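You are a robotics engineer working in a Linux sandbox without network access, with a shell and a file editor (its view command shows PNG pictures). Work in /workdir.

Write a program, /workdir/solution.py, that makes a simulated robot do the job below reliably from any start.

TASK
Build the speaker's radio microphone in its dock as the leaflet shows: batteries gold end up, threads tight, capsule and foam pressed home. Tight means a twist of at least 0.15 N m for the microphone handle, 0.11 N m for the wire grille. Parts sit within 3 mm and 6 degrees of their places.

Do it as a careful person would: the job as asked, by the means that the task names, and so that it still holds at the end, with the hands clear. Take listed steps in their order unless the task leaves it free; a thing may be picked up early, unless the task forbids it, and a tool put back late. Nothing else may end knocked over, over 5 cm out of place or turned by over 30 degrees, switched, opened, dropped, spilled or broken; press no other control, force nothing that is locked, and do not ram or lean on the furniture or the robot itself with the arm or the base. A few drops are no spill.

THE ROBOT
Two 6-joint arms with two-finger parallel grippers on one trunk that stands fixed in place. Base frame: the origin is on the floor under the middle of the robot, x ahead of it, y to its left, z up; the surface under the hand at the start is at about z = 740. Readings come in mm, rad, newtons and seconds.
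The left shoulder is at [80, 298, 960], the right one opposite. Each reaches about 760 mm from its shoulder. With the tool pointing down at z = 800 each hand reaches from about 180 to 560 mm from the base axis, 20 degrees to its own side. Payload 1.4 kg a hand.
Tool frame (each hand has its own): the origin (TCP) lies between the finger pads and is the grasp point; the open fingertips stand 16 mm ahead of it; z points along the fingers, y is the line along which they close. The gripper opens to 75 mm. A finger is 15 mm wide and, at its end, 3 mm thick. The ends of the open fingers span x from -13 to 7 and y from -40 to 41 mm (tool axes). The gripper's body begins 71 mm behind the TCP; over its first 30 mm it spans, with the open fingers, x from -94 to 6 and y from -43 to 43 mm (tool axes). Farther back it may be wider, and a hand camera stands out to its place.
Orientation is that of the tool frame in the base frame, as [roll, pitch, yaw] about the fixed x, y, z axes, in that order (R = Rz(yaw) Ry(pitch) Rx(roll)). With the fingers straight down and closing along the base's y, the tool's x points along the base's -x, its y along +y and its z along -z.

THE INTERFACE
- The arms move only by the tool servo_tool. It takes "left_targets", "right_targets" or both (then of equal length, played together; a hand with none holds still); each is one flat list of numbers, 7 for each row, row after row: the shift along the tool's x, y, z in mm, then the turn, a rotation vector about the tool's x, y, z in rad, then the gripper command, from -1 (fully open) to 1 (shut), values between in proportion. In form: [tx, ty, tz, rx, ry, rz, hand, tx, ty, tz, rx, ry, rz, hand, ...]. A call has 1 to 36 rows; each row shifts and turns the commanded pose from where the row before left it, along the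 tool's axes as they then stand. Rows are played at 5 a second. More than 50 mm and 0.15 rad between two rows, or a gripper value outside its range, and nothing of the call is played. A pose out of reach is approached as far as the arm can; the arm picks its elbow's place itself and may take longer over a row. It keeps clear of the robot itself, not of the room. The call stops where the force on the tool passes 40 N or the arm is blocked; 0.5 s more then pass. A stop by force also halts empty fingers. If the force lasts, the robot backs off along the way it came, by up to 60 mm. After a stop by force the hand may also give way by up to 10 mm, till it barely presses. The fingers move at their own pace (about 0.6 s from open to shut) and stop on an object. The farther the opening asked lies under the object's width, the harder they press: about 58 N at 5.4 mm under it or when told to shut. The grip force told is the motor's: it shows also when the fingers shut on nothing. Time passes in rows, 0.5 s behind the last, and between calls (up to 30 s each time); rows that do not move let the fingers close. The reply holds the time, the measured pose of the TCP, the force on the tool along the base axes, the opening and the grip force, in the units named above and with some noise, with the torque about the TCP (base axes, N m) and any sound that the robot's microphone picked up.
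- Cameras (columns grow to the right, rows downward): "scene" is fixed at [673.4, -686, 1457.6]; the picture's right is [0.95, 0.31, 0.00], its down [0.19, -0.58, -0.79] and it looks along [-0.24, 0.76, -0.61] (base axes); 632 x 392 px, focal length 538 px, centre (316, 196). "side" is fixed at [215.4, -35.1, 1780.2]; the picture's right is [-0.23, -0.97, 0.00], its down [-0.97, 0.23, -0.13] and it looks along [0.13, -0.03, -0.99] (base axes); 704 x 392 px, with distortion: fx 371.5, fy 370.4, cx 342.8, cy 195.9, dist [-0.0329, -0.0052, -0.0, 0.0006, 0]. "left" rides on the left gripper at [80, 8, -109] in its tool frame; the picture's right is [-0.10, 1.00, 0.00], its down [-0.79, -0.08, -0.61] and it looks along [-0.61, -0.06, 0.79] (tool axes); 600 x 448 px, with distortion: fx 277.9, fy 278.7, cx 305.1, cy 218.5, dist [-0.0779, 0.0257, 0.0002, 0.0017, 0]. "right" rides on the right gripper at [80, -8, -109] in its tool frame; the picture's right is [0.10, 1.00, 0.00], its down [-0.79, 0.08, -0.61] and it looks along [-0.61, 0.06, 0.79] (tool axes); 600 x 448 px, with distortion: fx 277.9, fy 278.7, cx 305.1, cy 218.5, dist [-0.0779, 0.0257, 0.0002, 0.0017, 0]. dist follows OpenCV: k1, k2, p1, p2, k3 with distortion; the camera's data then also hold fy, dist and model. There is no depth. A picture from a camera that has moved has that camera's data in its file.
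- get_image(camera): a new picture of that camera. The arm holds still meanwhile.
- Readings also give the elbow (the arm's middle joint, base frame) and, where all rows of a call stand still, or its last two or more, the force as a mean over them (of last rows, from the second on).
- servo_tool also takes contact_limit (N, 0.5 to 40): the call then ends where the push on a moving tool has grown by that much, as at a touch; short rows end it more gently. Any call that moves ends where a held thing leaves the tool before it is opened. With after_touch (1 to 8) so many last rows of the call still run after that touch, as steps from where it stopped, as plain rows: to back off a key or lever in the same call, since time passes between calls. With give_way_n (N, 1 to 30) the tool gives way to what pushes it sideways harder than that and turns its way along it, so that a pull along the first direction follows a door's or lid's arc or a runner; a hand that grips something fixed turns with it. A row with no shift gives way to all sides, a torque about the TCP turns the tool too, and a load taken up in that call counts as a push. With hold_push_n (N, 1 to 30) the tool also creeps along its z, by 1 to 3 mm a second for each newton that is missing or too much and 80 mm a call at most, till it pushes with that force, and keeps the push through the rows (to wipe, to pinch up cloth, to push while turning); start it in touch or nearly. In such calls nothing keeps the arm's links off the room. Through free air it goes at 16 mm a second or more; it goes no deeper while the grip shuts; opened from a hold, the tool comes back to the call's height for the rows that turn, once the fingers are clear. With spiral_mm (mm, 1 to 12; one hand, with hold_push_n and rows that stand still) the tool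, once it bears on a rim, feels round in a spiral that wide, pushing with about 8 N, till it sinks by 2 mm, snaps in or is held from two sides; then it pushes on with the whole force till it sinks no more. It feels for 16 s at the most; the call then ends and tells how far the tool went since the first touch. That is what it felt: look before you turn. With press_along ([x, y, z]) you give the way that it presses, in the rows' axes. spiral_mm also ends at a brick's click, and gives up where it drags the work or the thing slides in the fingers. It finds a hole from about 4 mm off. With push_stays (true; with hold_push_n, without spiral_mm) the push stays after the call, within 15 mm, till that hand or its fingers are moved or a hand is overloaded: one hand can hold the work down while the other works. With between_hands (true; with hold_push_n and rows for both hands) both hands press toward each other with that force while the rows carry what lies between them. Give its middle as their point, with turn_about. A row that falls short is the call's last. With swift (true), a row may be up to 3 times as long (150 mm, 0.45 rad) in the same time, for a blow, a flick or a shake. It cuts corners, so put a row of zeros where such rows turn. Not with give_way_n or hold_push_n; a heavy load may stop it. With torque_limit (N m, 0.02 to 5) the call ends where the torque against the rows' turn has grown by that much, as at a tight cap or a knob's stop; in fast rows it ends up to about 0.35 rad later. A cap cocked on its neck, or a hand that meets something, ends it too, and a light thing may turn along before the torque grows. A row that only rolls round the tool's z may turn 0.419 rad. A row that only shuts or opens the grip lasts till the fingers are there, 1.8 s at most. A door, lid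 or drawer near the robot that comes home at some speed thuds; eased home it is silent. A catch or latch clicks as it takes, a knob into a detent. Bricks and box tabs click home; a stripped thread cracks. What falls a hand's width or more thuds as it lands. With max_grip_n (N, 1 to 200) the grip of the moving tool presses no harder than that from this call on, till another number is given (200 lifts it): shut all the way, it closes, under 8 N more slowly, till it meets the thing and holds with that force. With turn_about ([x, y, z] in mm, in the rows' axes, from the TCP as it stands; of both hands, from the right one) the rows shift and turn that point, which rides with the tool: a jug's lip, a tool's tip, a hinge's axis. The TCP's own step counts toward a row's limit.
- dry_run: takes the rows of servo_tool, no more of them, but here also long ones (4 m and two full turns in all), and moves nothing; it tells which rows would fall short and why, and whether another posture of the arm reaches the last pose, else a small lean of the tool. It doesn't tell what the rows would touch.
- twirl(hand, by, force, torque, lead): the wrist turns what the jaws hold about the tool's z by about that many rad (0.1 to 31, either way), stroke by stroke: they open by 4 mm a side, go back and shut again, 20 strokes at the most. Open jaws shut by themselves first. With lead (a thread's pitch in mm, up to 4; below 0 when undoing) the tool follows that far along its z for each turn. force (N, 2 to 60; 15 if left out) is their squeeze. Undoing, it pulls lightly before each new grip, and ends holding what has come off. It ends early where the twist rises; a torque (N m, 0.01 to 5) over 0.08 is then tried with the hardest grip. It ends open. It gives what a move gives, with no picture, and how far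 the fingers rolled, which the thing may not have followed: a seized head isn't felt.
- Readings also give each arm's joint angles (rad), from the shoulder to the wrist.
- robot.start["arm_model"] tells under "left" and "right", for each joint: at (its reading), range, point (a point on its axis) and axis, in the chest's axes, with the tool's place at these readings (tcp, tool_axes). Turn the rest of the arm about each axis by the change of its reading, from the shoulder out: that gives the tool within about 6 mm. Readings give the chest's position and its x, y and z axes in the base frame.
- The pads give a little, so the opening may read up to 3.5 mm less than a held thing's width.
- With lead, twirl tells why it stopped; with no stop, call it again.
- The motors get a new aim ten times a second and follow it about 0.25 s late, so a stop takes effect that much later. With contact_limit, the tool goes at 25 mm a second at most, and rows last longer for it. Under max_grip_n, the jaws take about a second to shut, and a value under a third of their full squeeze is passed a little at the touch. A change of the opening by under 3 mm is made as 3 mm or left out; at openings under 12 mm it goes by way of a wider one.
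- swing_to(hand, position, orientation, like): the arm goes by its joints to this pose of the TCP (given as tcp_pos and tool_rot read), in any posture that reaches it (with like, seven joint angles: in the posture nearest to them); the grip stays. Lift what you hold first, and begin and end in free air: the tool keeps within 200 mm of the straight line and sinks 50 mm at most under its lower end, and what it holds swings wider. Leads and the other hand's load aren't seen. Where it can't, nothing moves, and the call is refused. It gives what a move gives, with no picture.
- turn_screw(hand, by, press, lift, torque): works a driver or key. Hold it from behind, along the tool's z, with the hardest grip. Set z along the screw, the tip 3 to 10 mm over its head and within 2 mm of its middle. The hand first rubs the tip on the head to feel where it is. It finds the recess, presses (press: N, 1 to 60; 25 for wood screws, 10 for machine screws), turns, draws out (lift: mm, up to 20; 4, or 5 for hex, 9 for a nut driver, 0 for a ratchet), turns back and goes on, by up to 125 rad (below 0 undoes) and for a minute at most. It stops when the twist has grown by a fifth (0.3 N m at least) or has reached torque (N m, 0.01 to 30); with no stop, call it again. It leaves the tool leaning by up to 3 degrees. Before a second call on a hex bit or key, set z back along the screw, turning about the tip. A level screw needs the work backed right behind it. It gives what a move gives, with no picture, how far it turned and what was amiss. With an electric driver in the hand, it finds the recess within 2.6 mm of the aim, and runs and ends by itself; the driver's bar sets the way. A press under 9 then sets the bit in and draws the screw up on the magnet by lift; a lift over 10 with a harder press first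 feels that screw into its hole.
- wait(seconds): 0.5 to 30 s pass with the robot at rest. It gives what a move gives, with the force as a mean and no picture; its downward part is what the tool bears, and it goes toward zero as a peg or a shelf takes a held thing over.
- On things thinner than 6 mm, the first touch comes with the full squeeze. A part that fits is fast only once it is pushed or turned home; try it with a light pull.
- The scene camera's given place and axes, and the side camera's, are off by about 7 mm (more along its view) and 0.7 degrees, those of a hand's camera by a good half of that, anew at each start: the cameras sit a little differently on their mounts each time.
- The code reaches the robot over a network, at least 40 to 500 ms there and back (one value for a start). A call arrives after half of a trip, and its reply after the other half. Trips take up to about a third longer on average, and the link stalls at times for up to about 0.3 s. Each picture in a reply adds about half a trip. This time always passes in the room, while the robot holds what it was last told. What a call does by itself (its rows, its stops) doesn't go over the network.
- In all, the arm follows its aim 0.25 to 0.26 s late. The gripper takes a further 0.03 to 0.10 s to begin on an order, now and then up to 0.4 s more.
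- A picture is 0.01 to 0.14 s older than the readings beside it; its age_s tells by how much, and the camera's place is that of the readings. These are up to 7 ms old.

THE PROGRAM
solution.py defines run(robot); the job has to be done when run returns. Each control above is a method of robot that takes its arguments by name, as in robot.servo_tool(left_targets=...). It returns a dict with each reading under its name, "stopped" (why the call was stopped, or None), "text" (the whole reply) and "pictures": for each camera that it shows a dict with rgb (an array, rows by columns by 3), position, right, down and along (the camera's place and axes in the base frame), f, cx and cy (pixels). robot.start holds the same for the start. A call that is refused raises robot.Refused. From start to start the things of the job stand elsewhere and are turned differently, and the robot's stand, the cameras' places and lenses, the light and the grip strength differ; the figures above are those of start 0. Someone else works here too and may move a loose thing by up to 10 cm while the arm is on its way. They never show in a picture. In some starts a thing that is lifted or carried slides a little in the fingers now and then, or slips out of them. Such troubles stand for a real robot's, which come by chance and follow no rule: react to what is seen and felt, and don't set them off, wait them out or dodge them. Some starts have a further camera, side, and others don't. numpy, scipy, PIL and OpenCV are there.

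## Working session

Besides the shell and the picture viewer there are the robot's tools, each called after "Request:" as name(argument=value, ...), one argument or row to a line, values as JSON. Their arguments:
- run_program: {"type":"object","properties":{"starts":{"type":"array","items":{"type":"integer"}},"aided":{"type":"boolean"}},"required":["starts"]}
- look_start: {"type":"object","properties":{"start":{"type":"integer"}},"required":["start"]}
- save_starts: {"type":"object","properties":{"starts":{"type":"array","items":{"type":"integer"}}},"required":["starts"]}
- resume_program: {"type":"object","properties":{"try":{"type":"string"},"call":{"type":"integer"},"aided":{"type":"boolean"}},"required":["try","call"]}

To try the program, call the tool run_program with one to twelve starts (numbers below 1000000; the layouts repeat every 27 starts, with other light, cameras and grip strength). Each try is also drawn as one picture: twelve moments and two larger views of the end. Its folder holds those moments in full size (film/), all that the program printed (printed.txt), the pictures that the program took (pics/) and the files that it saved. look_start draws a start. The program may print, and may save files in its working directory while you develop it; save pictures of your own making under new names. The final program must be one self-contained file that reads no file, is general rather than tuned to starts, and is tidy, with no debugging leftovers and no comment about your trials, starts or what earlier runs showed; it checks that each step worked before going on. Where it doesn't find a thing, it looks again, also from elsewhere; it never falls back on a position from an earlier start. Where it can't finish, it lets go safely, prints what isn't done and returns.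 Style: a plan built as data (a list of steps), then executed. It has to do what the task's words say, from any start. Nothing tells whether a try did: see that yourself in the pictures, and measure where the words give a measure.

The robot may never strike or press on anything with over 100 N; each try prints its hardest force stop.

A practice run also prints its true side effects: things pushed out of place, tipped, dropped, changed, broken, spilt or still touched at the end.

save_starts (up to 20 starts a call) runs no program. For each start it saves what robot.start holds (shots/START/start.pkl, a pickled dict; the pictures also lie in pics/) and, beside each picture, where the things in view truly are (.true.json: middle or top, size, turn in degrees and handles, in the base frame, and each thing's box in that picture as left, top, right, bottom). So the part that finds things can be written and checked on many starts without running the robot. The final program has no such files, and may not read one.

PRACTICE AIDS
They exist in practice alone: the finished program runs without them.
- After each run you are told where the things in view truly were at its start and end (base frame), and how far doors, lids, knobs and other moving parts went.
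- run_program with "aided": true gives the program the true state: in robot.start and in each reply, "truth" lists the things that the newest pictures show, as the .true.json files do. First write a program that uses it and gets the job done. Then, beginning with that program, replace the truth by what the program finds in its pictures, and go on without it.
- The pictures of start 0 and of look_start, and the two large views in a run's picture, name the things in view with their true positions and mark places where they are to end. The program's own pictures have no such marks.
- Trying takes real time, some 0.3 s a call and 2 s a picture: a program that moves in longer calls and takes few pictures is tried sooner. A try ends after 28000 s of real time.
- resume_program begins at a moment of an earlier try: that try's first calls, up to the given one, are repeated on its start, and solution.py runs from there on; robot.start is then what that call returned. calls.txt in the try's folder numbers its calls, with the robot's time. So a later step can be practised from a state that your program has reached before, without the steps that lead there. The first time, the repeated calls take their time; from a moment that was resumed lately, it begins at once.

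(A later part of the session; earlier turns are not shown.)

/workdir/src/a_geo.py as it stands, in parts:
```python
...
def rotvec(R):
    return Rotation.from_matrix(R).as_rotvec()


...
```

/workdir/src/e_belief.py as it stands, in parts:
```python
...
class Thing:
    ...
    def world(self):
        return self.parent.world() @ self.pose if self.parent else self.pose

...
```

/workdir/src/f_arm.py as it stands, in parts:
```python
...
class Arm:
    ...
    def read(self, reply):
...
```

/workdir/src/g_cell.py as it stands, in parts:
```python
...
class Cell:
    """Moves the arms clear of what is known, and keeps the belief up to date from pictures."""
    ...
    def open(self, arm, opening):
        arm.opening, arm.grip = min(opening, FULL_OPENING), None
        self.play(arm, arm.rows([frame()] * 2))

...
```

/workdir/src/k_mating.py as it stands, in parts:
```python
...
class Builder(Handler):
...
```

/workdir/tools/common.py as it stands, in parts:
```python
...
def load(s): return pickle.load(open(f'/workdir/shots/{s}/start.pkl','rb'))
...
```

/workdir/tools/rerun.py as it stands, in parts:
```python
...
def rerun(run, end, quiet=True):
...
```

```bash
cd /workdir; cat $(ls -d runs/* | tail -1)/out.txt | grep -v checkpoint | cut -c1-200 | head -90
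```

```text
STEP six-sided ring
  pick six-sided ring left cost 11.5 opening 64 direct False
  [294] l w64.1 six-sid:0.01/201/1.0    six-sided ring est [646.1  72.6 744.2] tilt 0.1 yaw 31 | true [591.0, 57.0, 744.0] tilt 0 yaw -87.0 z [740.0, 749.0]
Setback: the six-sided ring is not where it should be.
  [295] review at [646.1  72.6 744.2]
  [332] survey: 15 views, missing []
STEP handle
  pick handle right cost 3.1 opening 58 direct True
  [334] r w58.0 handle:None    handle est [435.8 -58.2 759.1] tilt 89.9 yaw -107 | true [437.0, -61.0, 759.0] tilt 90 yaw 161.0 z [732.0, 786.0]
   [47] stopped: stopped in row 31 (right hand): the arm was blocked (hand on something outside); the commanded pose is now the measured one
Setback: the right arm was stopped: stopped in row 31 (right hand): the arm was blocked (hand on something outside); the commanded pose is now the measured one.
  [337] review at [ 400.8 -533.   760. ]
  [343] survey: 3 views, missing []
STEP handle
  pick handle right cost 3.1 opening 58 direct True
  [345] r w58.0 handle:0.60/241/0.9    handle est [435.2 -57.8 759.2] tilt 89.6 yaw -108 | true [437.0, -61.0, 759.0] tilt 90 yaw 161.0 z [732.0, 786.0]
  [353] r w38.2 handle:0.64/228/1.0    handle est [434.8 -61.1 801.6] tilt 89.1 yaw -96 | true [437.0, -66.0, 802.0] tilt 89 yaw 160.0 z [775.0, 829.0]
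  [355] r w38.2 handle:0.65/227/1.0 dock:0.70/119/0.3    handle est [ 400.3 -333.6  890.9] tilt 3.2 yaw 75 | true [400.0, -335.0, 892.0] tilt 4 yaw -79.0 z [838.0, 946.0]
  [359] r w38.2 handle:0.56/228/1.0 dock:0.65/139/0.3    handle est [ 399.1 -326.4  897.4] tilt 1.0 yaw 73 | true [399.0, -328.0, 898.0] tilt 1 yaw -81.0 z [845.0, 951.0]
  [363] r w38.2 handle:0.59/228/1.0 dock:0.62/141/0.3    handle est [ 397.5 -326.8  898.5] tilt 1.5 yaw 73 | true [397.0, -329.0, 899.0] tilt 2 yaw -81.0 z [846.0, 952.0]
  [367] r w38.2 handle:0.59/228/1.0 dock:0.68/141/0.3    handle est [ 397.7 -327.4  898.8] tilt 1.7 yaw 73 | true [397.0, -329.0, 899.0] tilt 2 yaw -81.0 z [845.0, 952.0]
  [371] r w38.2 handle:0.54/228/1.0 dock:0.63/140/0.3    handle est [ 398.5 -327.9  884.8] tilt 1.3 yaw 73 | true [398.0, -330.0, 885.0] tilt 2 yaw -81.0 z [831.0, 938.0]
  [375] r w38.2 handle:0.55/228/1.0 dock:0.63/139/0.3    handle est [ 398.3 -327.7  884.6] tilt 1.1 yaw 73 | true [398.0, -329.0, 884.0] tilt 1 yaw -81.0 z [831.0, 937.0]
  [379] r w38.2 handle:0.56/228/1.0 dock:0.59/135/0.3    handle est [ 399.1 -328.5  884.3] tilt 1.1 yaw 73 | true [399.0, -330.0, 884.0] tilt 2 yaw -81.0 z [831.0, 937.0]
  [388] r w38.2 handle:0.59/228/1.0 dock:0.66/130/0.3    handle est [ 399.7 -328.3  884.3] tilt 0.7 yaw 72 | true [399.0, -330.0, 883.0] tilt 1 yaw -81.0 z [830.0, 936.0]
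  [397] r w38.2 handle:0.57/228/1.0 dock:0.67/139/0.3    handle est [ 398.8 -327.1  884.1] tilt 1.0 yaw 73 | true [399.0, -329.0, 883.0] tilt 1 yaw -81.0 z [830.0, 936.0]
  [401] r w38.2 handle:0.59/228/1.0 dock:0.61/132/0.3    handle est [ 398.7 -328.9  882.7] tilt 0.6 yaw 72 | true [398.0, -331.0, 882.0] tilt 1 yaw -81.0 z [829.0, 935.0]
  [405] r w38.2 handle:0.60/228/1.0 dock:0.62/135/0.3    handle est [ 398.5 -328.7  883. ] tilt 0.7 yaw 72 | true [398.0, -331.0, 882.0] tilt 1 yaw -81.0 z [829.0, 935.0]
  [414] r w38.2 handle:0.59/228/1.0 dock:0.62/134/0.3    handle est [ 399.2 -328.7  884.5] tilt 1.0 yaw 72 | true [399.0, -331.0, 884.0] tilt 1 yaw -82.0 z [830.0, 937.0]
  [418] r w38.2 handle:0.55/228/1.0 dock:0.60/137/0.3    handle est [ 398.1 -328.2  884.6] tilt 0.8 yaw 72 | true [398.0, -330.0, 883.0] tilt 1 yaw -82.0 z [830.0, 936.0]
  [422] r w38.2 handle:0.54/227/1.0 dock:0.63/138/0.3    handle est [ 398.3 -327.7  882.9] tilt 1.0 yaw 72 | true [398.0, -330.0, 882.0] tilt 1 yaw -82.0 z [829.0, 935.0]
  [431] r w38.2 handle:0.59/228/1.0 dock:0.62/136/0.3    handle est [ 398.6 -328.4  883.5] tilt 0.9 yaw 72 | true [398.0, -330.0, 882.0] tilt 1 yaw -82.0 z [829.0, 935.0]
  [435] r w38.2 handle:0.58/227/1.0 dock:0.63/133/0.3    handle est [ 398.8 -328.3  884. ] tilt 0.6 yaw 72 | true [398.0, -330.0, 883.0] tilt 1 yaw -82.0 z [830.0, 935.0]
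  [441] r w38.2 handle:0.55/227/1.0 dock:0.61/139/0.3    handle est [ 397.5 -327.5  883.1] tilt 1.1 yaw 72 | true [397.0, -329.0, 882.0] tilt 1 yaw -82.0 z [828.0, 935.0]
  [450] r w38.2 handle:0.60/228/1.0 dock:0.62/135/0.3    handle est [ 399.  -329.4  884.4] tilt 0.9 yaw 72 | true [398.0, -331.0, 883.0] tilt 1 yaw -82.0 z [830.0, 936.0]
  [454] r w38.2 handle:0.60/227/1.0 dock:0.62/133/0.3    handle est [ 399.3 -329.3  884.9] tilt 0.9 yaw 72 | true [399.0, -331.0, 884.0] tilt 1 yaw -82.0 z [830.0, 937.0]
  [458] r w38.2 handle:0.58/228/1.0 dock:0.64/131/0.3    handle est [ 398.7 -328.5  885. ] tilt 0.5 yaw 72 | true [398.0, -331.0, 883.0] tilt 1 yaw -82.0 z [830.0, 936.0]
Setback: the handle does not go in.
  [466] r w38.2 handle:0.63/229/1.0    handle est [ 395.7 -106.7  844.1] tilt 2.8 yaw 120 | true [398.0, -109.0, 843.0] tilt 2 yaw -34.0 z [789.0, 896.0]
  [473] r w54.4 handle:0.67/157/1.0    handle est [ 395.7 -108.2  792.3] tilt 0.1 yaw 120 | true [398.0, -111.0, 792.0] tilt 0 yaw -34.0 z [740.0, 845.0]
  [473] review at [ 398.4 -331.1  760. ]
  [479] survey: 3 views, missing []
STEP handle
  pick handle right cost 1.0 opening 58 direct True
  [481] r w58.0 handle:0.79/199/1.0    handle est [ 395.7 -108.2  792.2] tilt 0.2 yaw 120 | true [398.0, -111.0, 792.0] tilt 0 yaw -34.0 z [740.0, 845.0]
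  [489] r w38.2 handle:0.69/271/1.0    handle est [ 399.6 -110.1  858. ] tilt 0.7 yaw 120 | true [402.0, -113.0, 859.0] tilt 0 yaw -34.0 z [806.0, 911.0]
  [491] r w38.2 handle:0.67/271/1.0 dock:0.71/310/0.7    handle est [ 401.9 -331.9  896.5] tilt 2.5 yaw 72 | true [402.0, -334.0, 897.0] tilt 3 yaw -83.0 z [843.0, 951.0]
  [495] r w38.2 handle:0.67/270/1.0 dock:0.69/323/0.7    handle est [ 404.2 -328.1  895.4] tilt 0.7 yaw 72 | true [404.0, -331.0, 896.0] tilt 1 yaw -83.0 z [843.0, 949.0]
  [499] r w38.2 handle:0.66/270/1.0 dock:0.70/324/0.7    handle est [ 404.1 -328.   895.5] tilt 0.7 yaw 72 | true [404.0, -330.0, 896.0] tilt 1 yaw -83.0 z [843.0, 949.0]
  [503] r w38.2 handle:0.64/270/1.0 dock:0.67/324/0.7    handle est [ 403.9 -328.2  896. ] tilt 0.6 yaw 72 | true [404.0, -331.0, 896.0] tilt 1 yaw -82.0 z [843.0, 949.0]
  [507] r w38.2 handle:0.66/273/1.0 dock:0.70/334/0.7    handle est [ 404.  -328.2  884.6] tilt 0.2 yaw 72 | true [404.0, -331.0, 885.0] tilt 1 yaw -83.0 z [832.0, 938.0]
  [511] r w38.2 handle:0.66/274/1.0 dock:0.73/331/0.7    handle est [ 403.2 -328.5  884.4] tilt 0.2 yaw 72 | true [404.0, -331.0, 884.0] tilt 1 yaw -83.0 z [831.0, 937.0]
  [515] r w38.2 handle:0.62/273/1.0 dock:0.72/334/0.7    handle est [ 403.2 -328.4  884.4] tilt 0.3 yaw 72 | true [404.0, -331.0, 884.0] tilt 1 yaw -83.0 z [831.0, 937.0]
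  [523] r w52.2 handle:0.75/205/1.0    handle est [ 401.8 -328.4  871.1] tilt 0.4 yaw 72 | true [402.0, -331.0, 871.0] tilt 0 yaw -83.0 z [819.0, 924.0]
  [525] r w52.2 handle:0.65/197/1.0    handle est [ 402.2 -328.4  870.3] tilt 0.2 yaw 72 | true [402.0, -331.0, 871.0] tilt 0 yaw -83.0 z [819.0, 924.0]
   [258] stopped: stopped in row 4 (right hand): the torque grew by the amount asked; the commanded pose is now the measured one
   [264] stopped: stopped in row 4 (right hand): the torque grew by the amount asked; the commanded pose is now the measured one
  [561] r w51.8 handle:0.69/204/1.0    handle est [ 402.7 -329.   867.4] tilt 0.4 yaw 72 | true [402.0, -331.0, 867.0] tilt 0 yaw -90.0 z [815.0, 920.0]
STEP six-sided ring
  pick six-sided ring left cost 8.7 opening 28 direct False
  [564] l w28.4 six-sid:0.86/218/1.0    six-sided ring est [587.4  61.9 744. ] tilt 0.2 yaw 33 | true [591.0, 57.0, 744.0] tilt 0 yaw -87.0 z [740.0, 749.0]
  [572] l w6.1 six-sid:0.89/178/0.8    six-sided ring est [585.4  61.  782.8] tilt 1.2 yaw 33 | true [589.0, 55.0, 783.0] tilt 1 yaw -87.0 z [778.0, 788.0]
  [576] l w5.8 six-sid:0.91/179/0.8    six-sided ring est [399.4 -96.6 781.4] tilt 0.1 yaw -15 | true [402.0, -100.0, 781.0] tilt 0 yaw -135.0 z [776.0, 786.0]
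  [583] l w24.5 six-sid:0.84/221/1.0    six-sided ring est [399.7 -97.  744.1] tilt 0.1 yaw -16 | true [402.0, -100.0, 744.0] tilt 0 yaw -136.0 z [740.0, 749.0]
  pick six-sided ring right cost 1.0 opening 28 direct True
  [588] r w27.7 six-sid:0.90/209/0.9    six-sided ring est [399.6 -96.9 744.1] tilt 0.2 yaw -16 | true [402.0, -100.0, 744.0] tilt 0 yaw -136.0 z [740.0, 749.0]
  [593] r w8.3 six-sid:0.89/191/0.7    six-sided ring est [400.9 -95.8 783.8] tilt 1.2 yaw -18 | true [403.0, -99.0, 785.0] tilt 0 yaw -139.0 z [780.0, 789.0]
  [595] r w8.3 six-sid:0.87/195/0.7 dock:0.71/283/0.7    six-sided ring est [ 402.  -329.6  944.4] tilt 0.4 yaw 42 | true [401.0, -332.0, 945.0] tilt 1 yaw -79.0 z [940.0, 950.0]
  [599] r w8.3 six-sid:0.86/195/0.7 dock:0.74/298/0.7    six-sided ring est [ 400.8 -328.4  926.6] tilt 0.8 yaw 42 | true [400.0, -331.0, 927.0] tilt 1 yaw -78.0 z [922.0, 932.0]
  [601] r w8.3 six-sid:0.86/196/0.7 dock:0.70/296/0.7    six-sided ring est [ 402.6 -329.2  928.4] tilt 0.2 yaw 42 | true [402.0, -332.0, 929.0] tilt 1 yaw -78.0 z [924.0, 934.0]
  [609] r w7.9 six-sid:0.85/195/0.7 dock:0.68/297/0.7    six-sided ring est [ 401.7 -327.8  929. ] tilt 0.5 yaw 42 | true [401.0, -331.0, 930.0] tilt 1 yaw -79.0 z [925.0, 934.0]
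  [616] r w7.9 six-sid:0.89/194/0.7 dock:0.70/299/0.7    six-sided ring est [ 400.8 -327.7  927.4] tilt 0.4 yaw 42 | true [400.0, -331.0, 928.0] tilt 1 yaw -79.0 z [923.0, 933.0]
  [625] r w7.9 six-sid:0.88/194/0.7 dock:0.73/295/0.7    six-sided ring est [ 402.4 -328.4  930. ] tilt 0.3 yaw 42 | true [402.0, -331.0, 930.0] tilt 1 yaw -79.0 z [925.0, 935.0]
  [633] r w7.9 six-sid:0.86/193/0.7 dock:0.72/297/0.7    six-sided ring est [ 401.1 -327.5  928.3] tilt 0.1 yaw 42 | true [400.0, -330.0, 929.0] tilt 1 yaw -79.0 z [924.0, 934.0]
  [641] r w7.9 six-sid:0.85/195/0.7 dock:0.69/297/0.7    six-sided ring est [ 401.8 -328.1  929.1] tilt 0.5 yaw 42 | true [401.0, -331.0, 930.0] tilt 1 yaw -79.0 z [925.0, 934.0]
Setback: the six-sided ring does not go in.
  [649] r w7.6 six-sid:0.88/192/0.7    six-sided ring est [399.1 -92.2 784.3] tilt 4.5 yaw 0 | true [401.0, -95.0, 785.0] tilt 5 yaw -120.0 z [777.0, 792.0]
  [655] r w23.8 six-sid:0.91/207/0.9    six-sided ring est [397.9 -93.5 744.1] tilt 0.1 yaw 1 | true [400.0, -96.0, 744.0] tilt 0 yaw -120.0 z [740.0, 749.0]
  [655] review at [ 385.7 -325.4  760. ]
  [661] survey: 3 views, missing []
STEP six-sided ring
  pick six-sided ring right cost 1.0 opening 28 direct True
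  [663] r w29.5 six-sid:0.90/217/1.0    six-sided ring est [397.9 -93.6 744.1] tilt 0.2 yaw 1 | true [400.0, -96.0, 744.0] tilt 0 yaw -120.0 z [740.0, 749.0]
  [668] r w7.6 six-sid:0.90/194/0.7    six-sided ring est [398.7 -94.2 783.2] tilt 1.0 yaw 1 | true [401.0, -97.0, 783.0] tilt 0 yaw -120.0 z [779.0, 788.0]
  [670] r w7.2 six-sid:0.90/193/0.8 dock:0.70/286/0.7    six-sided ring est [ 399.7 -329.1  943.4] tilt 4.6 yaw 56 | true [399.0, -330.0, 943.0] tilt 6 yaw -64.0 z [935.0, 950.0]
  [674] r w7.2 six-sid:0.92/194/0.8 dock:0.72/307/0.7    six-sided ring est [ 402.3 -328.9  926.7] tilt 0.5 yaw 57 | true [401.0, -330.0, 926.0] tilt 1 yaw -63.0 z [920.0, 931.0]
  [681] r w7.2 six-sid:0.90/194/0.8 dock:0.75/309/0.8    six-sided ring est [ 402.7 -329.   927.8] tilt 0.2 yaw 57 | true [402.0, -330.0, 927.0] tilt 1 yaw -63.0 z [922.0, 932.0]
  [690] r w7.2 six-sid:0.88/193/0.8 dock:0.73/309/0.8    six-sided ring est [ 401.7 -329.2  927.8] tilt 0.3 yaw 57 | true [401.0, -331.0, 927.0] tilt 1 yaw -64.0 z [921.0, 932.0]
  [698] r w7.2 six-sid:0.77/193/0.8 dock:0.76/306/0.8    six-sided ring est [ 402.4 -329.   930.1] tilt 0.3 yaw 57 | true [401.0, -330.0, 929.0] tilt 2 yaw -63.0 z [924.0, 935.0]
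  [707] r w7.2 six-sid:0.77/192/0.8 dock:0.75/307/0.7    six-sided ring est [ 401.6 -328.9  928.9] tilt 0.1 yaw 57 | true [401.0, -330.0, 928.0] tilt 3 yaw -63.0 z [922.0, 934.0]
```

```bash
cd /workdir
python3 - <<'EOF'
import pickle, numpy as np
L=pickle.load(open('/workdir/runs/031_start1/log.pkl','rb'))
for i in range(38,50):
    n,k,r=L[i]
    if n=='get_image': print(i,'img',k); continue
    s='left' if 'left_targets' in k else 'right'; tg=k.get(s+'_targets') or []
    print(i,n,s,len(tg)//7,'L',r['left_tcp_pos'],'R',r['right_tcp_pos'],np.round(r['right_joint angles'],2),r['right_force'],r['stopped'] and r['stopped'][:60])
EOF
cat > tools/trace.py <<'EOF'
# prints goal and reached place of the held part for each move of the insertions between two calls
exec(open('/workdir/tools/rerun.py').read())
run,a,b=sys.argv[1],int(sys.argv[2]),int(sys.argv[3])
ins,fol=Builder.insert,Cell.follow
def insert(s,arm,host,seat):
    s.G=lambda: host.world()@seat
    try: ins(s,arm,host,seat)
    finally: s.G=None
def follow(s,arm,path,*p,**k):
    r=fol(s,arm,path,*p,**k)
    if getattr(s,'G',None) and s.n()>=a:
        G=s.G(); W=arm.load.world(); Wg=arm.fk(path[-1])@arm.load.pose
        tilt=np.degrees(rotvec(W[:3,:3]@G[:3,:3].T))
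        print(s.n(),'%2d'%len(path),'goal',(Wg-G)[:3,3],'at',(W-G)[:3,3],'rot',tilt,'F',arm.force,file=sys.stderr)
    return r
Builder.insert=insert; Cell.follow=follow
c=rerun(run,b)
EOF
python3 tools/trace.py 031_start1 372 398; echo;  python3 tools/trace.py 031_start1 600 626; sed -n 100,200p runs/031_start1/out.txt | grep -v checkpoint | cut -c1-190 | awk 'NR%2==0 || /STEP|Setb|pick/' | head -50
```

```text
38 servo_tool right 5 L [217.0, 487.3, 1009.4] R [559.9, -385.5, 925.2] [-0.25  1.09  0.    0.38  1.52  1.57  1.08] [0.4, 0.1, 0.5] None
39 img {'camera': 'right'}
40 servo_tool right 6 L [217.0, 487.3, 1009.5] R [558.8, -382.5, 924.5] [-0.25  1.1   0.    0.36  1.54  1.55  1.07] [0.6, 0.2, 0.8] None
41 img {'camera': 'right'}
42 servo_tool right 10 L [217.0, 487.4, 1009.6] R [482.7, -301.4, 905.9] [-0.11  0.42  0.    1.63  0.98  1.53  2.05] [-0.9, 0.1, -0.8] None
43 img {'camera': 'right'}
44 servo_tool right 13 L [217.6, 487.8, 1009.8] R [556.4, -461.1, 761.3] [-0.28  0.79  0.    1.87 -0.35  1.76  0.36] [-0.4, 2.2, 1.8] None
45 img {'camera': 'right'}
46 servo_tool right 1 L [217.6, 487.9, 1009.8] R [557.2, -461.3, 762.3] [-0.29  0.79  0.    1.93 -0.47  1.73  0.32] [0.8, 0.7, -0.2] None
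47 servo_tool right 36 L [218.0, 488.0, 1009.8] R [402.0, -532.7, 765.4] [-0.38  0.68  0.    2.45 -0.69  2.36  2.06] [1.0, -0.7, 1.1] stopped in row 31 (right hand): the arm was blocked (hand on
48 servo_tool right 16 L [217.9, 488.0, 1009.9] R [395.7, -491.9, 853.8] [-0.32  0.19  0.    2.44 -0.06  2.28  2.  ] [0.5, -0.1, 0.6] None
49 servo_tool right 12 L [217.9, 488.0, 1009.9] R [383.3, -439.9, 886.0] [-0.4   0.46  0.    1.62  1.08  1.81  0.99] [-0.4, -0.6, 0.1] None

Setback: the six-sided ring is not where it should be.
  [816] survey: 39 views, missing ['six-sided ring']
STEP six-sided ring
STEP channel ring
  pick channel ring right cost 2.6 opening 60 direct True
  [818] r w60.5 channel:0.83/205/1.0    channel ring est [ 512.9 -141.3  744. ] tilt 0.7 yaw -0 | true [514.0, -145.0, 744.0] tilt 0 yaw 77.0 z [740.0, 749.0]
  [825] r w39.2 channel:0.91/224/0.9 dock:0.69/280/0.7    channel ring est [ 404.6 -329.9  945.3] tilt 1.2 yaw -49 | true [404.0, -332.0, 946.0] tilt 1 yaw 28.0 z [941.0, 950.0]
  [836] r w53.3 channel:0.74/86/0.4    channel ring est [ 401.6 -328.8  906.1] tilt 0.3 yaw -50 | true [401.0, -330.0, 906.0] tilt 0 yaw 28.0 z [902.0, 911.0]
STEP capsule
  pick capsule left cost 7.8 opening 42 direct True
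  [847] l w22.0 capsule:0.80/96/0.8    capsule est [415.6  61.9 789.9] tilt 90.7 yaw -173 | true [421.0, 59.0, 789.0] tilt 90 yaw -161.0 z [778.0, 801.0]
  [853] l w22.0 capsule:0.68/59/0.5 dock:None    capsule est [ 400.4 -329.5  938.5] tilt 0.5 yaw -92 | true [401.0, -330.0, 936.0] tilt 0 yaw 87.0 z [919.0, 952.0]
  [864] l w36.0 capsule:0.84/74/0.5    capsule est [ 402.7 -329.3  929.3] tilt 0.7 yaw -88 | true [401.0, -330.0, 928.0] tilt 0 yaw 93.0 z [912.0, 945.0]
  [878] r w4.7 capsule:0.79/74/0.8    capsule est [ 402.7 -328.7  927.2] tilt 0.7 yaw -87 | true [402.0, -331.0, 927.0] tilt 0 yaw 93.0 z [911.0, 944.0]
STEP grille
  pick grille right cost 1.4 opening 67 direct True
  [888] r w47.2 grille:0.60/154/1.0    grille est [ 495.2 -303.5  818.2] tilt 1.4 yaw -1 | true [495.0, -307.0, 819.0] tilt 0 yaw 2.0 z [793.0, 846.0]
  [892] r w47.2 grille:0.77/158/1.0 dock:0.77/260/0.7    grille est [ 404.2 -327.9  975. ] tilt 1.6 yaw 48 | true [403.0, -330.0, 976.0] tilt 3 yaw 50.0 z [948.0, 1003.0]
  [900] r w61.2 grille:0.79/123/1.0    grille est [ 403.1 -329.8  941.8] tilt 0.6 yaw 48 | true [401.0, -331.0, 941.0] tilt 0 yaw 50.0 z [915.0, 967.0]
   [633] stopped: stopped in row 4 (right hand): the torque grew by the amount asked; the commanded pose is now the measured one
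  [939] r w61.6 grille:0.79/128/1.0    grille est [ 403.2 -329.7  937.7] tilt 0.5 yaw 48 | true [402.0, -331.0, 937.0] tilt 0 yaw 40.0 z [911.0, 963.0]
STEP foam
  pick foam right cost 6.3 opening 75 direct True
  [946] r w49.0 foam:0.38/119/0.8    foam est [ 681.9 -319.8  818.4] tilt 0.5 yaw -0 | true [681.0, -324.0, 816.0] tilt 1 yaw -81.0 z [793.0, 840.0]
  [950] r w45.0 foam:0.42/119/0.8 dock:None    foam est [ 403.  -331.2  992.9] tilt 0.6 yaw 33 | true [401.0, -333.0, 989.0] tilt 1 yaw -52.0 z [965.0, 1012.0]
  [958] r w57.6 foam:0.73/147/0.9 dock:None    foam est [ 401.9 -328.6  977.7] tilt 0.5 yaw 32 | true [401.0, -331.0, 977.0] tilt 1 yaw -53.0 z [953.0, 1001.0]
  [967] r w22.0 foam:0.98/101/0.9    foam est [ 403.2 -328.6  950.1] tilt 0.2 yaw 33 | true [402.0, -331.0, 949.0] tilt 0 yaw -54.0 z [926.0, 973.0]
The microphone is built.372  1 goal [ 0. -0. 16.] at [-4.2  1.9 17.9] rot [ 0.6  1.1 -0. ] F [ 1.4 -0.5 -1.6]
373  1 goal [ 0. -0. 16.] at [-4.3  2.1 17.6] rot [ 0.6  0.9 -0. ] F [ 1.6 -0.6 -1.2]
374  1 goal [ 0. -0. 16.] at [-4.2  1.8 17.3] rot [0.6 0.9 0. ] F [ 0.1  0.1 -0.8]
376  1 goal [ 0. -0. 16.] at [-4.9  3.1 16. ] rot [ 0.9  1.4 -0.1] F [-0.6  0.7 -1.1]
377  1 goal [ 0. -0. 16.] at [-3.8  2.1 16.6] rot [ 0.5  1.2 -0.1] F [-0.1  0.4 -1.7]
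378  1 goal [ 0. -0. 16.] at [-3.5  1.3 17.2] rot [0.4 1.1 0.1] F [ 1.1 -0.2 -1.5]
380  3 goal [ 0. -0. 10.] at [-4.3  2.8 12. ] rot [0.7 0.7 0.3] F [-0.1 -0.9  3.2]
381 17 goal [ 0. -0. 11.] at [-4.3  4.5 12.3] rot [0.4 1.1 0.4] F [ 0.8 -0.8  1.5]
382  3 goal [ 0.  -0.   5.3] at [-3.6  4.5 11.9] rot [ 1.   1.1 -0.1] F [-0.7  0.5  3.6]
383 17 goal [ 0.  -0.  10.9] at [-4.3  4.4 12.3] rot [1.1 1.2 0.3] F [ 1.9 -1.2  0.3]
384  3 goal [ 0.  -0.   5.3] at [-3.4  4.7 11.9] rot [ 1.4  0.9 -0.1] F [-1.2 -0.7  4.1]
385  1 goal [ 0. -0. 16.] at [-4.8  5.2 15.1] rot [ 1.4  1.4 -0.2] F [-0.4 -1.1 -1.6]
386  1 goal [ 0. -0. 16.] at [-2.9  1.8 15.8] rot [0.4 0.8 0.3] F [-0.8 -0.2 -1.3]
387  1 goal [ 0. -0. 16.] at [-2.5  1.6 16.9] rot [ 0.3  1.  -0. ] F [ 0.3 -1.  -1. ]
389  3 goal [ 0. -0. 10.] at [-4.5  3.9 11.9] rot [0.8 1.  0.3] F [-0.4 -0.8  2.4]
390 17 goal [ 0.  -0.  10.9] at [-3.9  4.3 12.2] rot [0.6 1.2 0.3] F [ 1.7 -0.4 -0.2]
391  3 goal [ 0.  -0.   5.2] at [-3.3  4.1 11.6] rot [ 1.3  0.9 -0.2] F [-0.4 -0.4  4.8]
392 17 goal [ 0.  -0.  10.6] at [-3.8  4.6 12.2] rot [0.4 1.1 0.4] F [ 1.2 -0.4  1.7]
393  3 goal [ 0.  -0.   5.1] at [-2.5  4.2 11.4] rot [ 1.   0.7 -0.2] F [-0.6 -0.2  4.7]
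394  1 goal [ 0. -0. 16.] at [-4.3  4.5 16.9] rot [1.2 1.1 0.1] F [-0.2  0.  -1.7]
395  1 goal [ 0. -0. 16.] at [-3.3  3.7 17.1] rot [0.8 1.  0.2] F [-0.6  0.3 -2.5]
396  1 goal [ 0. -0. 16.] at [-3.5  2.9 16.6] rot [0.6 1.  0.2] F [ 0.4  0.7 -1.6]
398  1 goal [ 0. -0. 16.] at [-3.4  2.8 16.9] rot [0.5 0.8 0. ] F [-0.6  0.5 -0.8]
600  1 goal [-0.  -0.  31.6] at [ 0.2 -1.1 31.5] rot [-0.  -0.2 -0. ] F [-1.2  0.7 -1.3]
602  3 goal [-0.  -0.  25.6] at [ 0.7 -1.1 26.4] rot [-0.1 -0.1 -0. ] F [0.3 0.8 5.4]
603 17 goal [-0.  -0.  25.4] at [ 1.8  1.  26.6] rot [-0.  -0.1 -0.2] F [-0.4 -0.7  2. ]
604  3 goal [-0.  -0.  22.4] at [ 1.7 -0.1 26.5] rot [ 0.  -0.6  0. ] F [0.6 0.4 2.4]
605 17 goal [-0.  -0.  25.5] at [ 1.6  1.8 26.4] rot [-0.1 -0.3  0. ] F [-1.6 -1.   1.6]
606  3 goal [-0.  -0.  22.4] at [ 1.8  0.1 25.8] rot [-0.  -0.3 -0.2] F [0.2 0.6 9.3]
607  1 goal [-0.  -0.  31.6] at [-1.  -0.5 29.3] rot [-0.2  0.4  0.2] F [ 0.2  0.3 -0.2]
608  1 goal [-0.  -0.  31.6] at [ 0.   0.6 32.1] rot [ 0.2 -0.1  0.2] F [ 0.3  0.  -0.2]
610  3 goal [-0.  -0.  25.6] at [ 0.1 -0.6 26.1] rot [-0.1  0.1 -0.3] F [-0.4 -0.2  4.6]
611 17 goal [-0.  -0.  25.1] at [ 1.6  1.  26.2] rot [ 0.4 -0.2 -0.3] F [0.  0.8 2.3]
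612  3 goal [-0.  -0.  22.4] at [ 1.7  1.7 26. ] rot [ 0.1 -0.2  0.1] F [-0.5  0.9  3.9]
613 17 goal [-0. -0. 25.] at [ 2.3  2.2 26.4] rot [ 0.5 -0.5 -0.3] F [-0.3 -1.5  2. ]
614  3 goal [-0.  -0.  22.4] at [ 2.4  2.  26.1] rot [ 0.2 -0.4  0.1] F [0.8 1.4 6. ]
615  1 goal [-0.  -0.  31.6] at [-0.7 -0.  30.7] rot [-0.2  0.3 -0.3] F [ 1.3 -0.1 -0.7]
617  3 goal [-0.  -0.  25.6] at [-0.1  0.3 25.6] rot [ 0.   0.3 -0.2] F [-0.7  0.   4.1]
618 17 goal [-0.  -0.  24.6] at [ 0.9  1.4 25.9] rot [ 0.5 -0.2 -0.1] F [-0.8  0.   2. ]
619  3 goal [-0.  -0.  22.4] at [ 0.9  0.9 25.6] rot [ 0.1 -0.2 -0.1] F [0.1 0.4 7.8]
620 17 goal [-0.  -0.  24.6] at [ 2.3  2.1 26.1] rot [ 0.4 -0.4  0. ] F [-1.   0.6  3.6]
621  3 goal [-0.  -0.  22.4] at [ 2.5  1.7 25.9] rot [ 0.2 -0.3  0. ] F [0.5 1.  5.7]
622  1 goal [-0.  -0.  31.6] at [ 0.8  0.9 32.6] rot [ 0.1 -0.1  0.1] F [0.9 0.3 0.3]
623  1 goal [-0.  -0.  31.6] at [ 1.   0.5 33.1] rot [ 0.1 -0.2 -0. ] F [0.8 1.  0.6]
624  1 goal [-0.  -0.  31.6] at [ 0.6 -0.4 32.9] rot [-0.1 -0.2 -0. ] F [ 1.  -0.2  0.3]
626  3 goal [-0.  -0.  25.6] at [ 0.1 -0.5 26. ] rot [ 0.1  0.3 -0.1] F [-0.6 -0.5  4.8]
```

```bash
cd /workdir && wc -l src/*.py tools/*.py && cat src/a_geo.py src/b_chain.py src/c_shapes.py
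```

```text
    73 src/a_geo.py
    77 src/b_chain.py
   157 src/c_shapes.py
    91 src/d_picture.py
   262 src/e_belief.py
   161 src/f_arm.py
   171 src/g_cell.py
   203 src/h_finding.py
   221 src/i_planning.py
   120 src/j_handling.py
   187 src/k_mating.py
    81 src/l_job.py
    35 tools/aided.py
    65 tools/ba0.py
    63 tools/bafing.py
    26 tools/cal1.py
    31 tools/cal2.py
    14 tools/cal3.py
    35 tools/cal4.py
    21 tools/collect.py
    31 tools/colours.py
    18 tools/colplot.py
    20 tools/common.py
    22 tools/crops.py
    31 tools/det.py
    91 tools/dev.py
    73 tools/dims.py
     5 tools/ed.py
    42 tools/exp.py
    20 tools/exparm.py
    81 tools/fit0.py
    24 tools/fric.py
   181 tools/geo.py
    43 tools/ideal.py
    43 tools/kin.py
    16 tools/mounts.py
    32 tools/peck.py
    27 tools/reach.py
    59 tools/rerun.py
    30 tools/resid.py
    17 tools/trace.py
  3000 total
from collections import namedtuple

import cv2
import numpy as np
from scipy.spatial.transform import Rotation

TABLE = 740.0
X, Y, Z = np.eye(3)


# ---------------------------------------------------------------- frames

def rot(v):
    return Rotation.from_rotvec(v).as_matrix()


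def rotvec(R):
    return Rotation.from_matrix(R).as_rotvec()


def frame(p=(0, 0, 0), R=np.eye(3)):
    p, R = np.asarray(p, float), np.asarray(R, float)
    T = np.zeros(np.broadcast_shapes(p.shape[:-1], R.shape[:-2]) + (4, 4))
    T[..., :3, :3], T[..., :3, 3], T[..., 3, 3] = R, p, 1
    return T


def turn(axis, angle, about=np.zeros(3)):
    R = rot(np.asarray(angle, float)[..., None] * axis)
    return frame(about - R @ about, R)


def inv(T):
    R = np.swapaxes(T[..., :3, :3], -1, -2)
    return frame(-(R @ T[..., :3, 3:])[..., 0], R)


def apply(T, P):
    P = np.asarray(P, float)
    if P.ndim == 1:
        return T[..., :3, :3] @ P + T[..., :3, 3]
    return P @ np.swapaxes(T[..., :3, :3], -1, -2) + T[..., None, :3, 3]


def norm(v):
    return np.linalg.norm(v, axis=-1)


def unit(v):
    return v / (norm(v)[..., None] + 1e-12)


def step(d):
    """The frame that a shift and a rotation vector make."""
    return frame(d[:3], rot(d[3:]))


def unstep(T):
    return np.r_[T[:3, 3], rotvec(T[:3, :3])]


def adjoint(T):
    """Carries a small step from the axes of T into the axes that T is given in."""
    R = T[:3, :3]
    return np.block([[R, np.cross(T[:3, 3], R.T).T], [np.zeros((3, 3)), R]])


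def raised(T, by):
    return frame(np.asarray(by, float)[..., None] * Z) @ T


DOWN = turn(Y, np.pi)
SPINS = turn(Z, np.arange(24) * np.pi / 12)
# ---------------------------------------------------------------- arm kinematics

JOINTS = [0, 1, 3, 4, 5, 6]
LEAST_BEND = .52


class Chain:
    """One arm: a swivel, three parallel hinges and a two-axis wrist."""

    def __init__(self, model, chest):
        self.at = np.array(model['at'])[JOINTS]
        self.axes = unit(np.array(model['axis'])[JOINTS])
        self.points = np.array(model['point'])[JOINTS] + chest
        self.low, self.high = np.array(model['range'])[JOINTS].T
        self.low[2] = LEAST_BEND
        self.tool = frame(np.add(model['tcp'], chest), rot(rotvec(np.transpose(model['tool_axes']))))
        self.foot = self.points[0]
        self.wrist = self.points[4] + self.axes[4] * (self.axes[4] @ (self.points[5] - self.points[4]))
        self.plane = frame(self.foot, np.c_[np.cross(self.axes[1], Z), self.axes[1], Z])

    def links(self, q):
        T, out = np.eye(4), []
        for i in range(6):
            T = T @ turn(self.axes[i], q[..., i] - self.at[i], self.points[i])
            out.append(T)
        return out

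    def fk(self, q):
        return self.links(q)[-1] @ self.tool

    def twists(self, q):
        """Each joint's motion as a small step in base axes, one column a joint."""
        L = self.links(q)
        return np.array([adjoint(L[i]) @ np.r_[np.cross(self.points[i], self.axes[i]), self.axes[i]]
                         for i in range(6)]).T

    def weight(self, q):
        """A rough gravity torque on each joint, N m."""
        L, P = self.links(q), self.points
        masses = [(1, (P[1] + P[2]) / 2, 1.5), (2, (P[2] + P[3]) / 2, 1.), (3, P[4], .45), (4, P[5], .4),
                  (5, apply(self.tool, [-35, 0, -90]), .7)]
        tw = self.twists(q)
        torque = np.zeros(6)
        for link, centre, kg in masses:
            rise = (tw[:3] + np.cross(tw[3:].T, apply(L[link], centre)).T)[2]
            torque[:link + 1] -= kg * 9.81e-3 * rise[:link + 1]
        return torque

    def ik(self, T):
        """Joint angles for tool poses, elbow up; not a number where the wrist is out of reach."""
        to_plane = inv(self.plane)
        W = apply(to_plane @ T, apply(inv(self.tool), self.wrist))
        swivel = np.arctan2(W[..., 1], W[..., 0])
        a = self.axes @ self.plane[:3, :3]
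        rest = np.c_[a[4], np.cross(a[5], a[4]), a[5]]
        R = (turn(Z, -swivel) @ to_plane @ T @ inv(self.tool) @ self.plane)[..., :3, :3]
        lean = np.arcsin(np.clip(a[5, 1], -1, 1))
        z = R @ a[5]
        side = np.arcsin(np.clip(z[..., 1], -1, 1))
        pitch = (np.arctan2(z[..., 0], z[..., 2]) - np.arctan2(a[5, 0], a[5, 2]) + np.pi) % (2 * np.pi) - np.pi
        yaw = (side - lean) * np.sign(np.cross(a[4], a[5])[1])
        spin = rest.T @ (turn(a[4], -yaw) @ turn(Y, -pitch))[..., :3, :3] @ R @ rest
        roll = np.arctan2(spin[..., 1, 0], spin[..., 0, 0])
        shoulder, elbow, hinge, wrist = (complex(p[2], p[0]) for p in apply(to_plane, [*self.points[1:4], self.wrist]))
        goal = W[..., 2] + 1j * np.hypot(W[..., 0], W[..., 1]) - (wrist - hinge) * np.exp(1j * pitch) - shoulder
        upper, fore = elbow - shoulder, hinge - elbow
        with np.errstate(invalid='ignore'):
            bend = np.arccos((abs(goal) ** 2 - abs(upper) ** 2 - abs(fore) ** 2) / (2 * abs(upper) * abs(fore)))
        bend = bend - np.angle(fore / upper)
        lift = np.angle(goal * np.conj(upper + fore * np.exp(1j * bend)))
        q = self.at + np.stack([swivel * a[0, 2], lift, bend, pitch - lift - bend, yaw, roll], -1)
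        middle = (self.low + self.high) / 2
        return (q - middle + np.pi) % (2 * np.pi) - np.pi + middle

    def room(self, q):
        """How far the joints are from their nearest stop, rad."""
        return np.nan_to_num(np.minimum(q - self.low, self.high - q).min(-1), nan=-1.)
# ---------------------------------------------------------------- shapes

OTHER, WOOD, GREY, YELLOW, GREEN, BROWN = range(6)


class Convex:
    """A convex solid spanned by a stack of polygons. Each edge keeps the normals of its two faces."""

    def __init__(self, rings, hollow=False):
        V = np.array(rings, float)
        W = np.roll(V, -1, 1)
        n = V.shape[1]
        side = unit(np.cross(W[1:] - V[:-1], V[1:] - W[:-1]))
        self.normals = np.vstack([side.reshape(-1, 3), -Z, Z])
        self.offsets = (self.normals * np.vstack([V[:-1].reshape(-1, 3), V[0, 0], V[-1, 0]])).sum(1)
        self.points = V.reshape(-1, 3)
        wall = -side if hollow else side
        faces = np.concatenate([np.tile(-Z, (1, n, 1)), wall, np.tile(Z, (1, n, 1))])
        groups = [(V, W, faces[:-1], faces[1:]), (V[:-1], V[1:], wall, np.roll(wall, 1, 1))]
        self.edges = np.concatenate([np.stack(g, 2).reshape(-1, 4, 3) for g in groups])
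        low, high = self.points.min(0), self.points.max(0)
        self.middle, self.half, self.round = (low + high) / 2, (high - low) / 2, n > 4

    def span(self, eye, rays, margin):
        """The stretch of each ray that lies inside."""
        a, b = self.offsets + margin - self.normals @ eye, rays @ self.normals.T
        t = a / np.where(np.abs(b) < 1e-9, 1e-9, b)
        return np.maximum(np.where(b < 0, t, 0).max(1), 0), np.minimum(np.where(b >= 0, t, 1).min(1), 1)

    def gap(self, P):
        """Distance to the enclosing cylinder or box."""
        d = np.abs(P - self.middle)
        if self.round:
            out = np.hypot(d[..., 0], d[..., 1]) - self.half[0]
        else:
            out = np.maximum(d[..., 0] - self.half[0], d[..., 1] - self.half[1])
        up = d[..., 2] - self.half[2]
        return np.hypot(np.maximum(out, 0), np.maximum(up, 0)) + np.minimum(np.maximum(out, up), 0)


def lathe(profile, n=40, x=0., hollow=False):
    a = (np.arange(n) + .5) * 2 * np.pi / n
    grow = 1 + (np.pi / n) ** 2 / 3 * (n > 6)
    return Convex([np.c_[x + grow * r * np.cos(a), grow * r * np.sin(a), np.full(n, z)] for r, z in profile], hollow)


def tube(r, z0, z1):
    return lathe([(r, z0), (r, z1)])


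def bore(r, z0, z1, x=0.):
    return lathe([(r, z0), (r, z1)], 32, x, True)


def loft(levels, hollow=False):
    return Convex([[(x0, y0, z), (x1, y0, z), (x1, y1, z), (x0, y1, z)] for x0, x1, y0, y1, z in levels], hollow)


def block(w, d, z0, z1, x=0., hollow=False):
    return loft([(x - w / 2, x + w / 2, -d / 2, d / 2, z) for z in (z0, z1)], hollow)


def dome(r, z0, height):
    return [(max(r * np.cos(a), .3), z0 + height * np.sin(a)) for a in np.linspace(0, np.pi / 2, 9)]


def stripe(r, z):
    """A change of colour round a wall."""
    edges = tube(r, z, z + 1).edges[:40].copy()
    edges[:, 2] = edges[:, 3]
    edges[:, 3] *= .5
    return edges


class Shape:
    """Solids less holes, upright on the origin. It looks the same `folds` times in a turn; 0 is round.

    `unseen` solids show no dependable edges, and `vague` is the share by which its size may mislead.
    `paint` lists its colours from the foot up, each with the height at which it begins.
    """

    def __init__(self, solids, holes=(), lines=(), folds=0, unseen=(), vague=.006, paint=((0, GREY),)):
        self.edges = np.concatenate([c.edges for c in (*solids, *holes)] + list(lines))
        solids = [*solids, *unseen]
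        self.solids, self.holes, self.folds, self.vague = solids, holes, folds, vague
        self.levels, self.colours = (np.array(column) for column in zip(*paint))
        self.sharp = (self.edges[:, 2] * self.edges[:, 3]).sum(1) < .8
        self.points = np.vstack([c.points for c in solids])
        self.middle = (self.points.min(0) + self.points.max(0)) / 2
        self.size = norm(self.points - self.middle).max()
        self.height, self.radius = self.points[:, 2].max(), norm(self.points[:, :2]).max()
        ring = turn(Z, np.arange(12) * np.pi / 6)[:, :3, 0]
        self.skin = np.vstack([c.middle + ring * c.half + t * c.half[2] * Z for c in solids
                               for t in np.linspace(-1, 1, int(c.half[2] / 12) + 2)])

    def gap(self, P):
        return np.min([c.gap(P) for c in self.solids], 0)

    def hides(self, eye, P, margin=-.05):
        rays, depth = P - eye, np.zeros(len(P))
        gaps = [h.span(eye, rays, -margin) for h in self.holes]
        for solid in self.solids:
            a, b = solid.span(eye, rays, margin)
            depth += np.maximum(b - a, 0)
            for c, d in gaps:
                depth -= np.maximum(np.minimum(b, d) - np.maximum(a, c), 0)
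        return depth * norm(rays) > .3

    def colour(self, eye, P):
        """The colour that the eye meets on its way to each point."""
        spans = [solid.span(eye, P - eye, 0) for solid in self.solids]
        t = np.min([np.where(a < b, a, 1) for a, b in spans], 0)
        return self.colours[np.searchsorted(self.levels[1:], eye[2] + t * (P - eye)[:, 2])]

    def outline(self, eye, spacing):
        """Points on the edges that the eye sees, the edges' directions, and which of them are contours."""
        A, B, n1, n2 = self.edges.transpose(1, 0, 2)
        f1, f2 = ((eye - A) * n1).sum(1) > 0, ((eye - A) * n2).sum(1) > 0
        shown = (f1 != f2) | (self.sharp & f1)
        A, D, contour = A[shown], (B - A)[shown], (f1 != f2)[shown]
        run = np.r_[0, np.cumsum(norm(np.cross(D, unit(A - eye))))]
        s = np.arange(spacing / 2, run[-1], spacing)
        k = np.searchsorted(run, s) - 1
        P = A[k] + D[k] * ((s - run[k]) / (run[k + 1] - run[k]))[:, None]
        keep = ~self.hides(eye, P)
        return P[keep], unit(D[k[keep]]), contour[k[keep]]


def finger(side):
    levels = [(-94, 7, 3.6, 30, -71), (-64.96, 6.95, 3.64, 23.32, -50),
              (-28.37, 6.58, .69, 7.53, -11.31), (-5.74, 6.6, -.04, 2.76, 15.2)]
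    levels = [(x0, x1, *sorted((side * y0, side * y1)), z) for x0, x1, y0, y1, z in levels]
    return Shape([loft(levels[i:i + 2]) for i in range(3)], folds=1)


SHAPES = {
    'dock': Shape([lathe([(55.9, 0), (55.9, 11.1), (55.4, 13.2), (34, 17.7)], 56), lathe([(34, 17.7), (29.8, 29.7)])],
                  [block(24.3, 16.4, 8, 29.7, hollow=True)], folds=2),
    'barrel': Shape([block(23.2, 15.3, 0, 21.6), tube(18, 21.6, 66.6), tube(16.63, 66.6, 76.8)],
                    [bore(7.04, 40, 76.8, x) for x in (-7.98, 7.98)], folds=2),
    'battery': Shape([tube(6.71, 0, 48.6), tube(2.6, 48.6, 50)], lines=[stripe(6.71, 34.6)], vague=.02,
                     paint=[(0, OTHER), (.1, GREEN), (34.6, YELLOW), (48.4, OTHER)]),
    'handle': Shape([lathe([(18.45, 0), (19.05, 78.1)]), tube(15.05, 78.1, 104.6)],
                    [bore(5.9, 95, 104.6), bore(17.2, 0, 40)], vague=.01),
    'six-sided ring': Shape([lathe([(25.43, 0), (25.43, 8.1)], 6)], [bore(15.87, 0, 8.1)], folds=6, vague=.03),
    'channel ring': Shape([tube(19.87, 0, 7.7)], [bore(16.02, 0, 7.7)], vague=.01, paint=[(0, GREEN)]),
    'capsule': Shape([tube(5.83, 0, 8.2), lathe([(11.24, 8.2), (11.24, 28.6), (10.1, 30.5)])], vague=.02,
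                     paint=[(0, YELLOW), (29, OTHER)]),
    'grille': Shape([lathe(dome(23.7, 28.6, 23.3), 32)], lines=[stripe(23.4, 24.6)], vague=.04,
                    unseen=[tube(18.8, 0, 12.6), lathe([(18, 12.6), (21.7, 18.7), (23.2, 24.6), (23.6, 28.6)], 32)],
                    paint=[(0, OTHER), (33, GREY)]),
    'foam': Shape([lathe([(29, 0), *dome(29.47, 22.9, 25)], 32)], vague=.03, paint=[(0, YELLOW)]),
    'cell holder': Shape([block(150, 59.9, 0, 25.4)], folds=2, paint=[(0, BROWN)]),
    'capsule holder': Shape([block(43.7, 43.7, 0, 15.5)], [bore(6.6, 5, 15.5)], folds=4, paint=[(0, BROWN)]),
}
FINGERS = {side: finger(side) for side in (-1, 1)}
PALM = Shape([block(100, 86, -101, -71, -44), lathe([(30, -200), (30, -101)], 12, -44)], folds=1)
```

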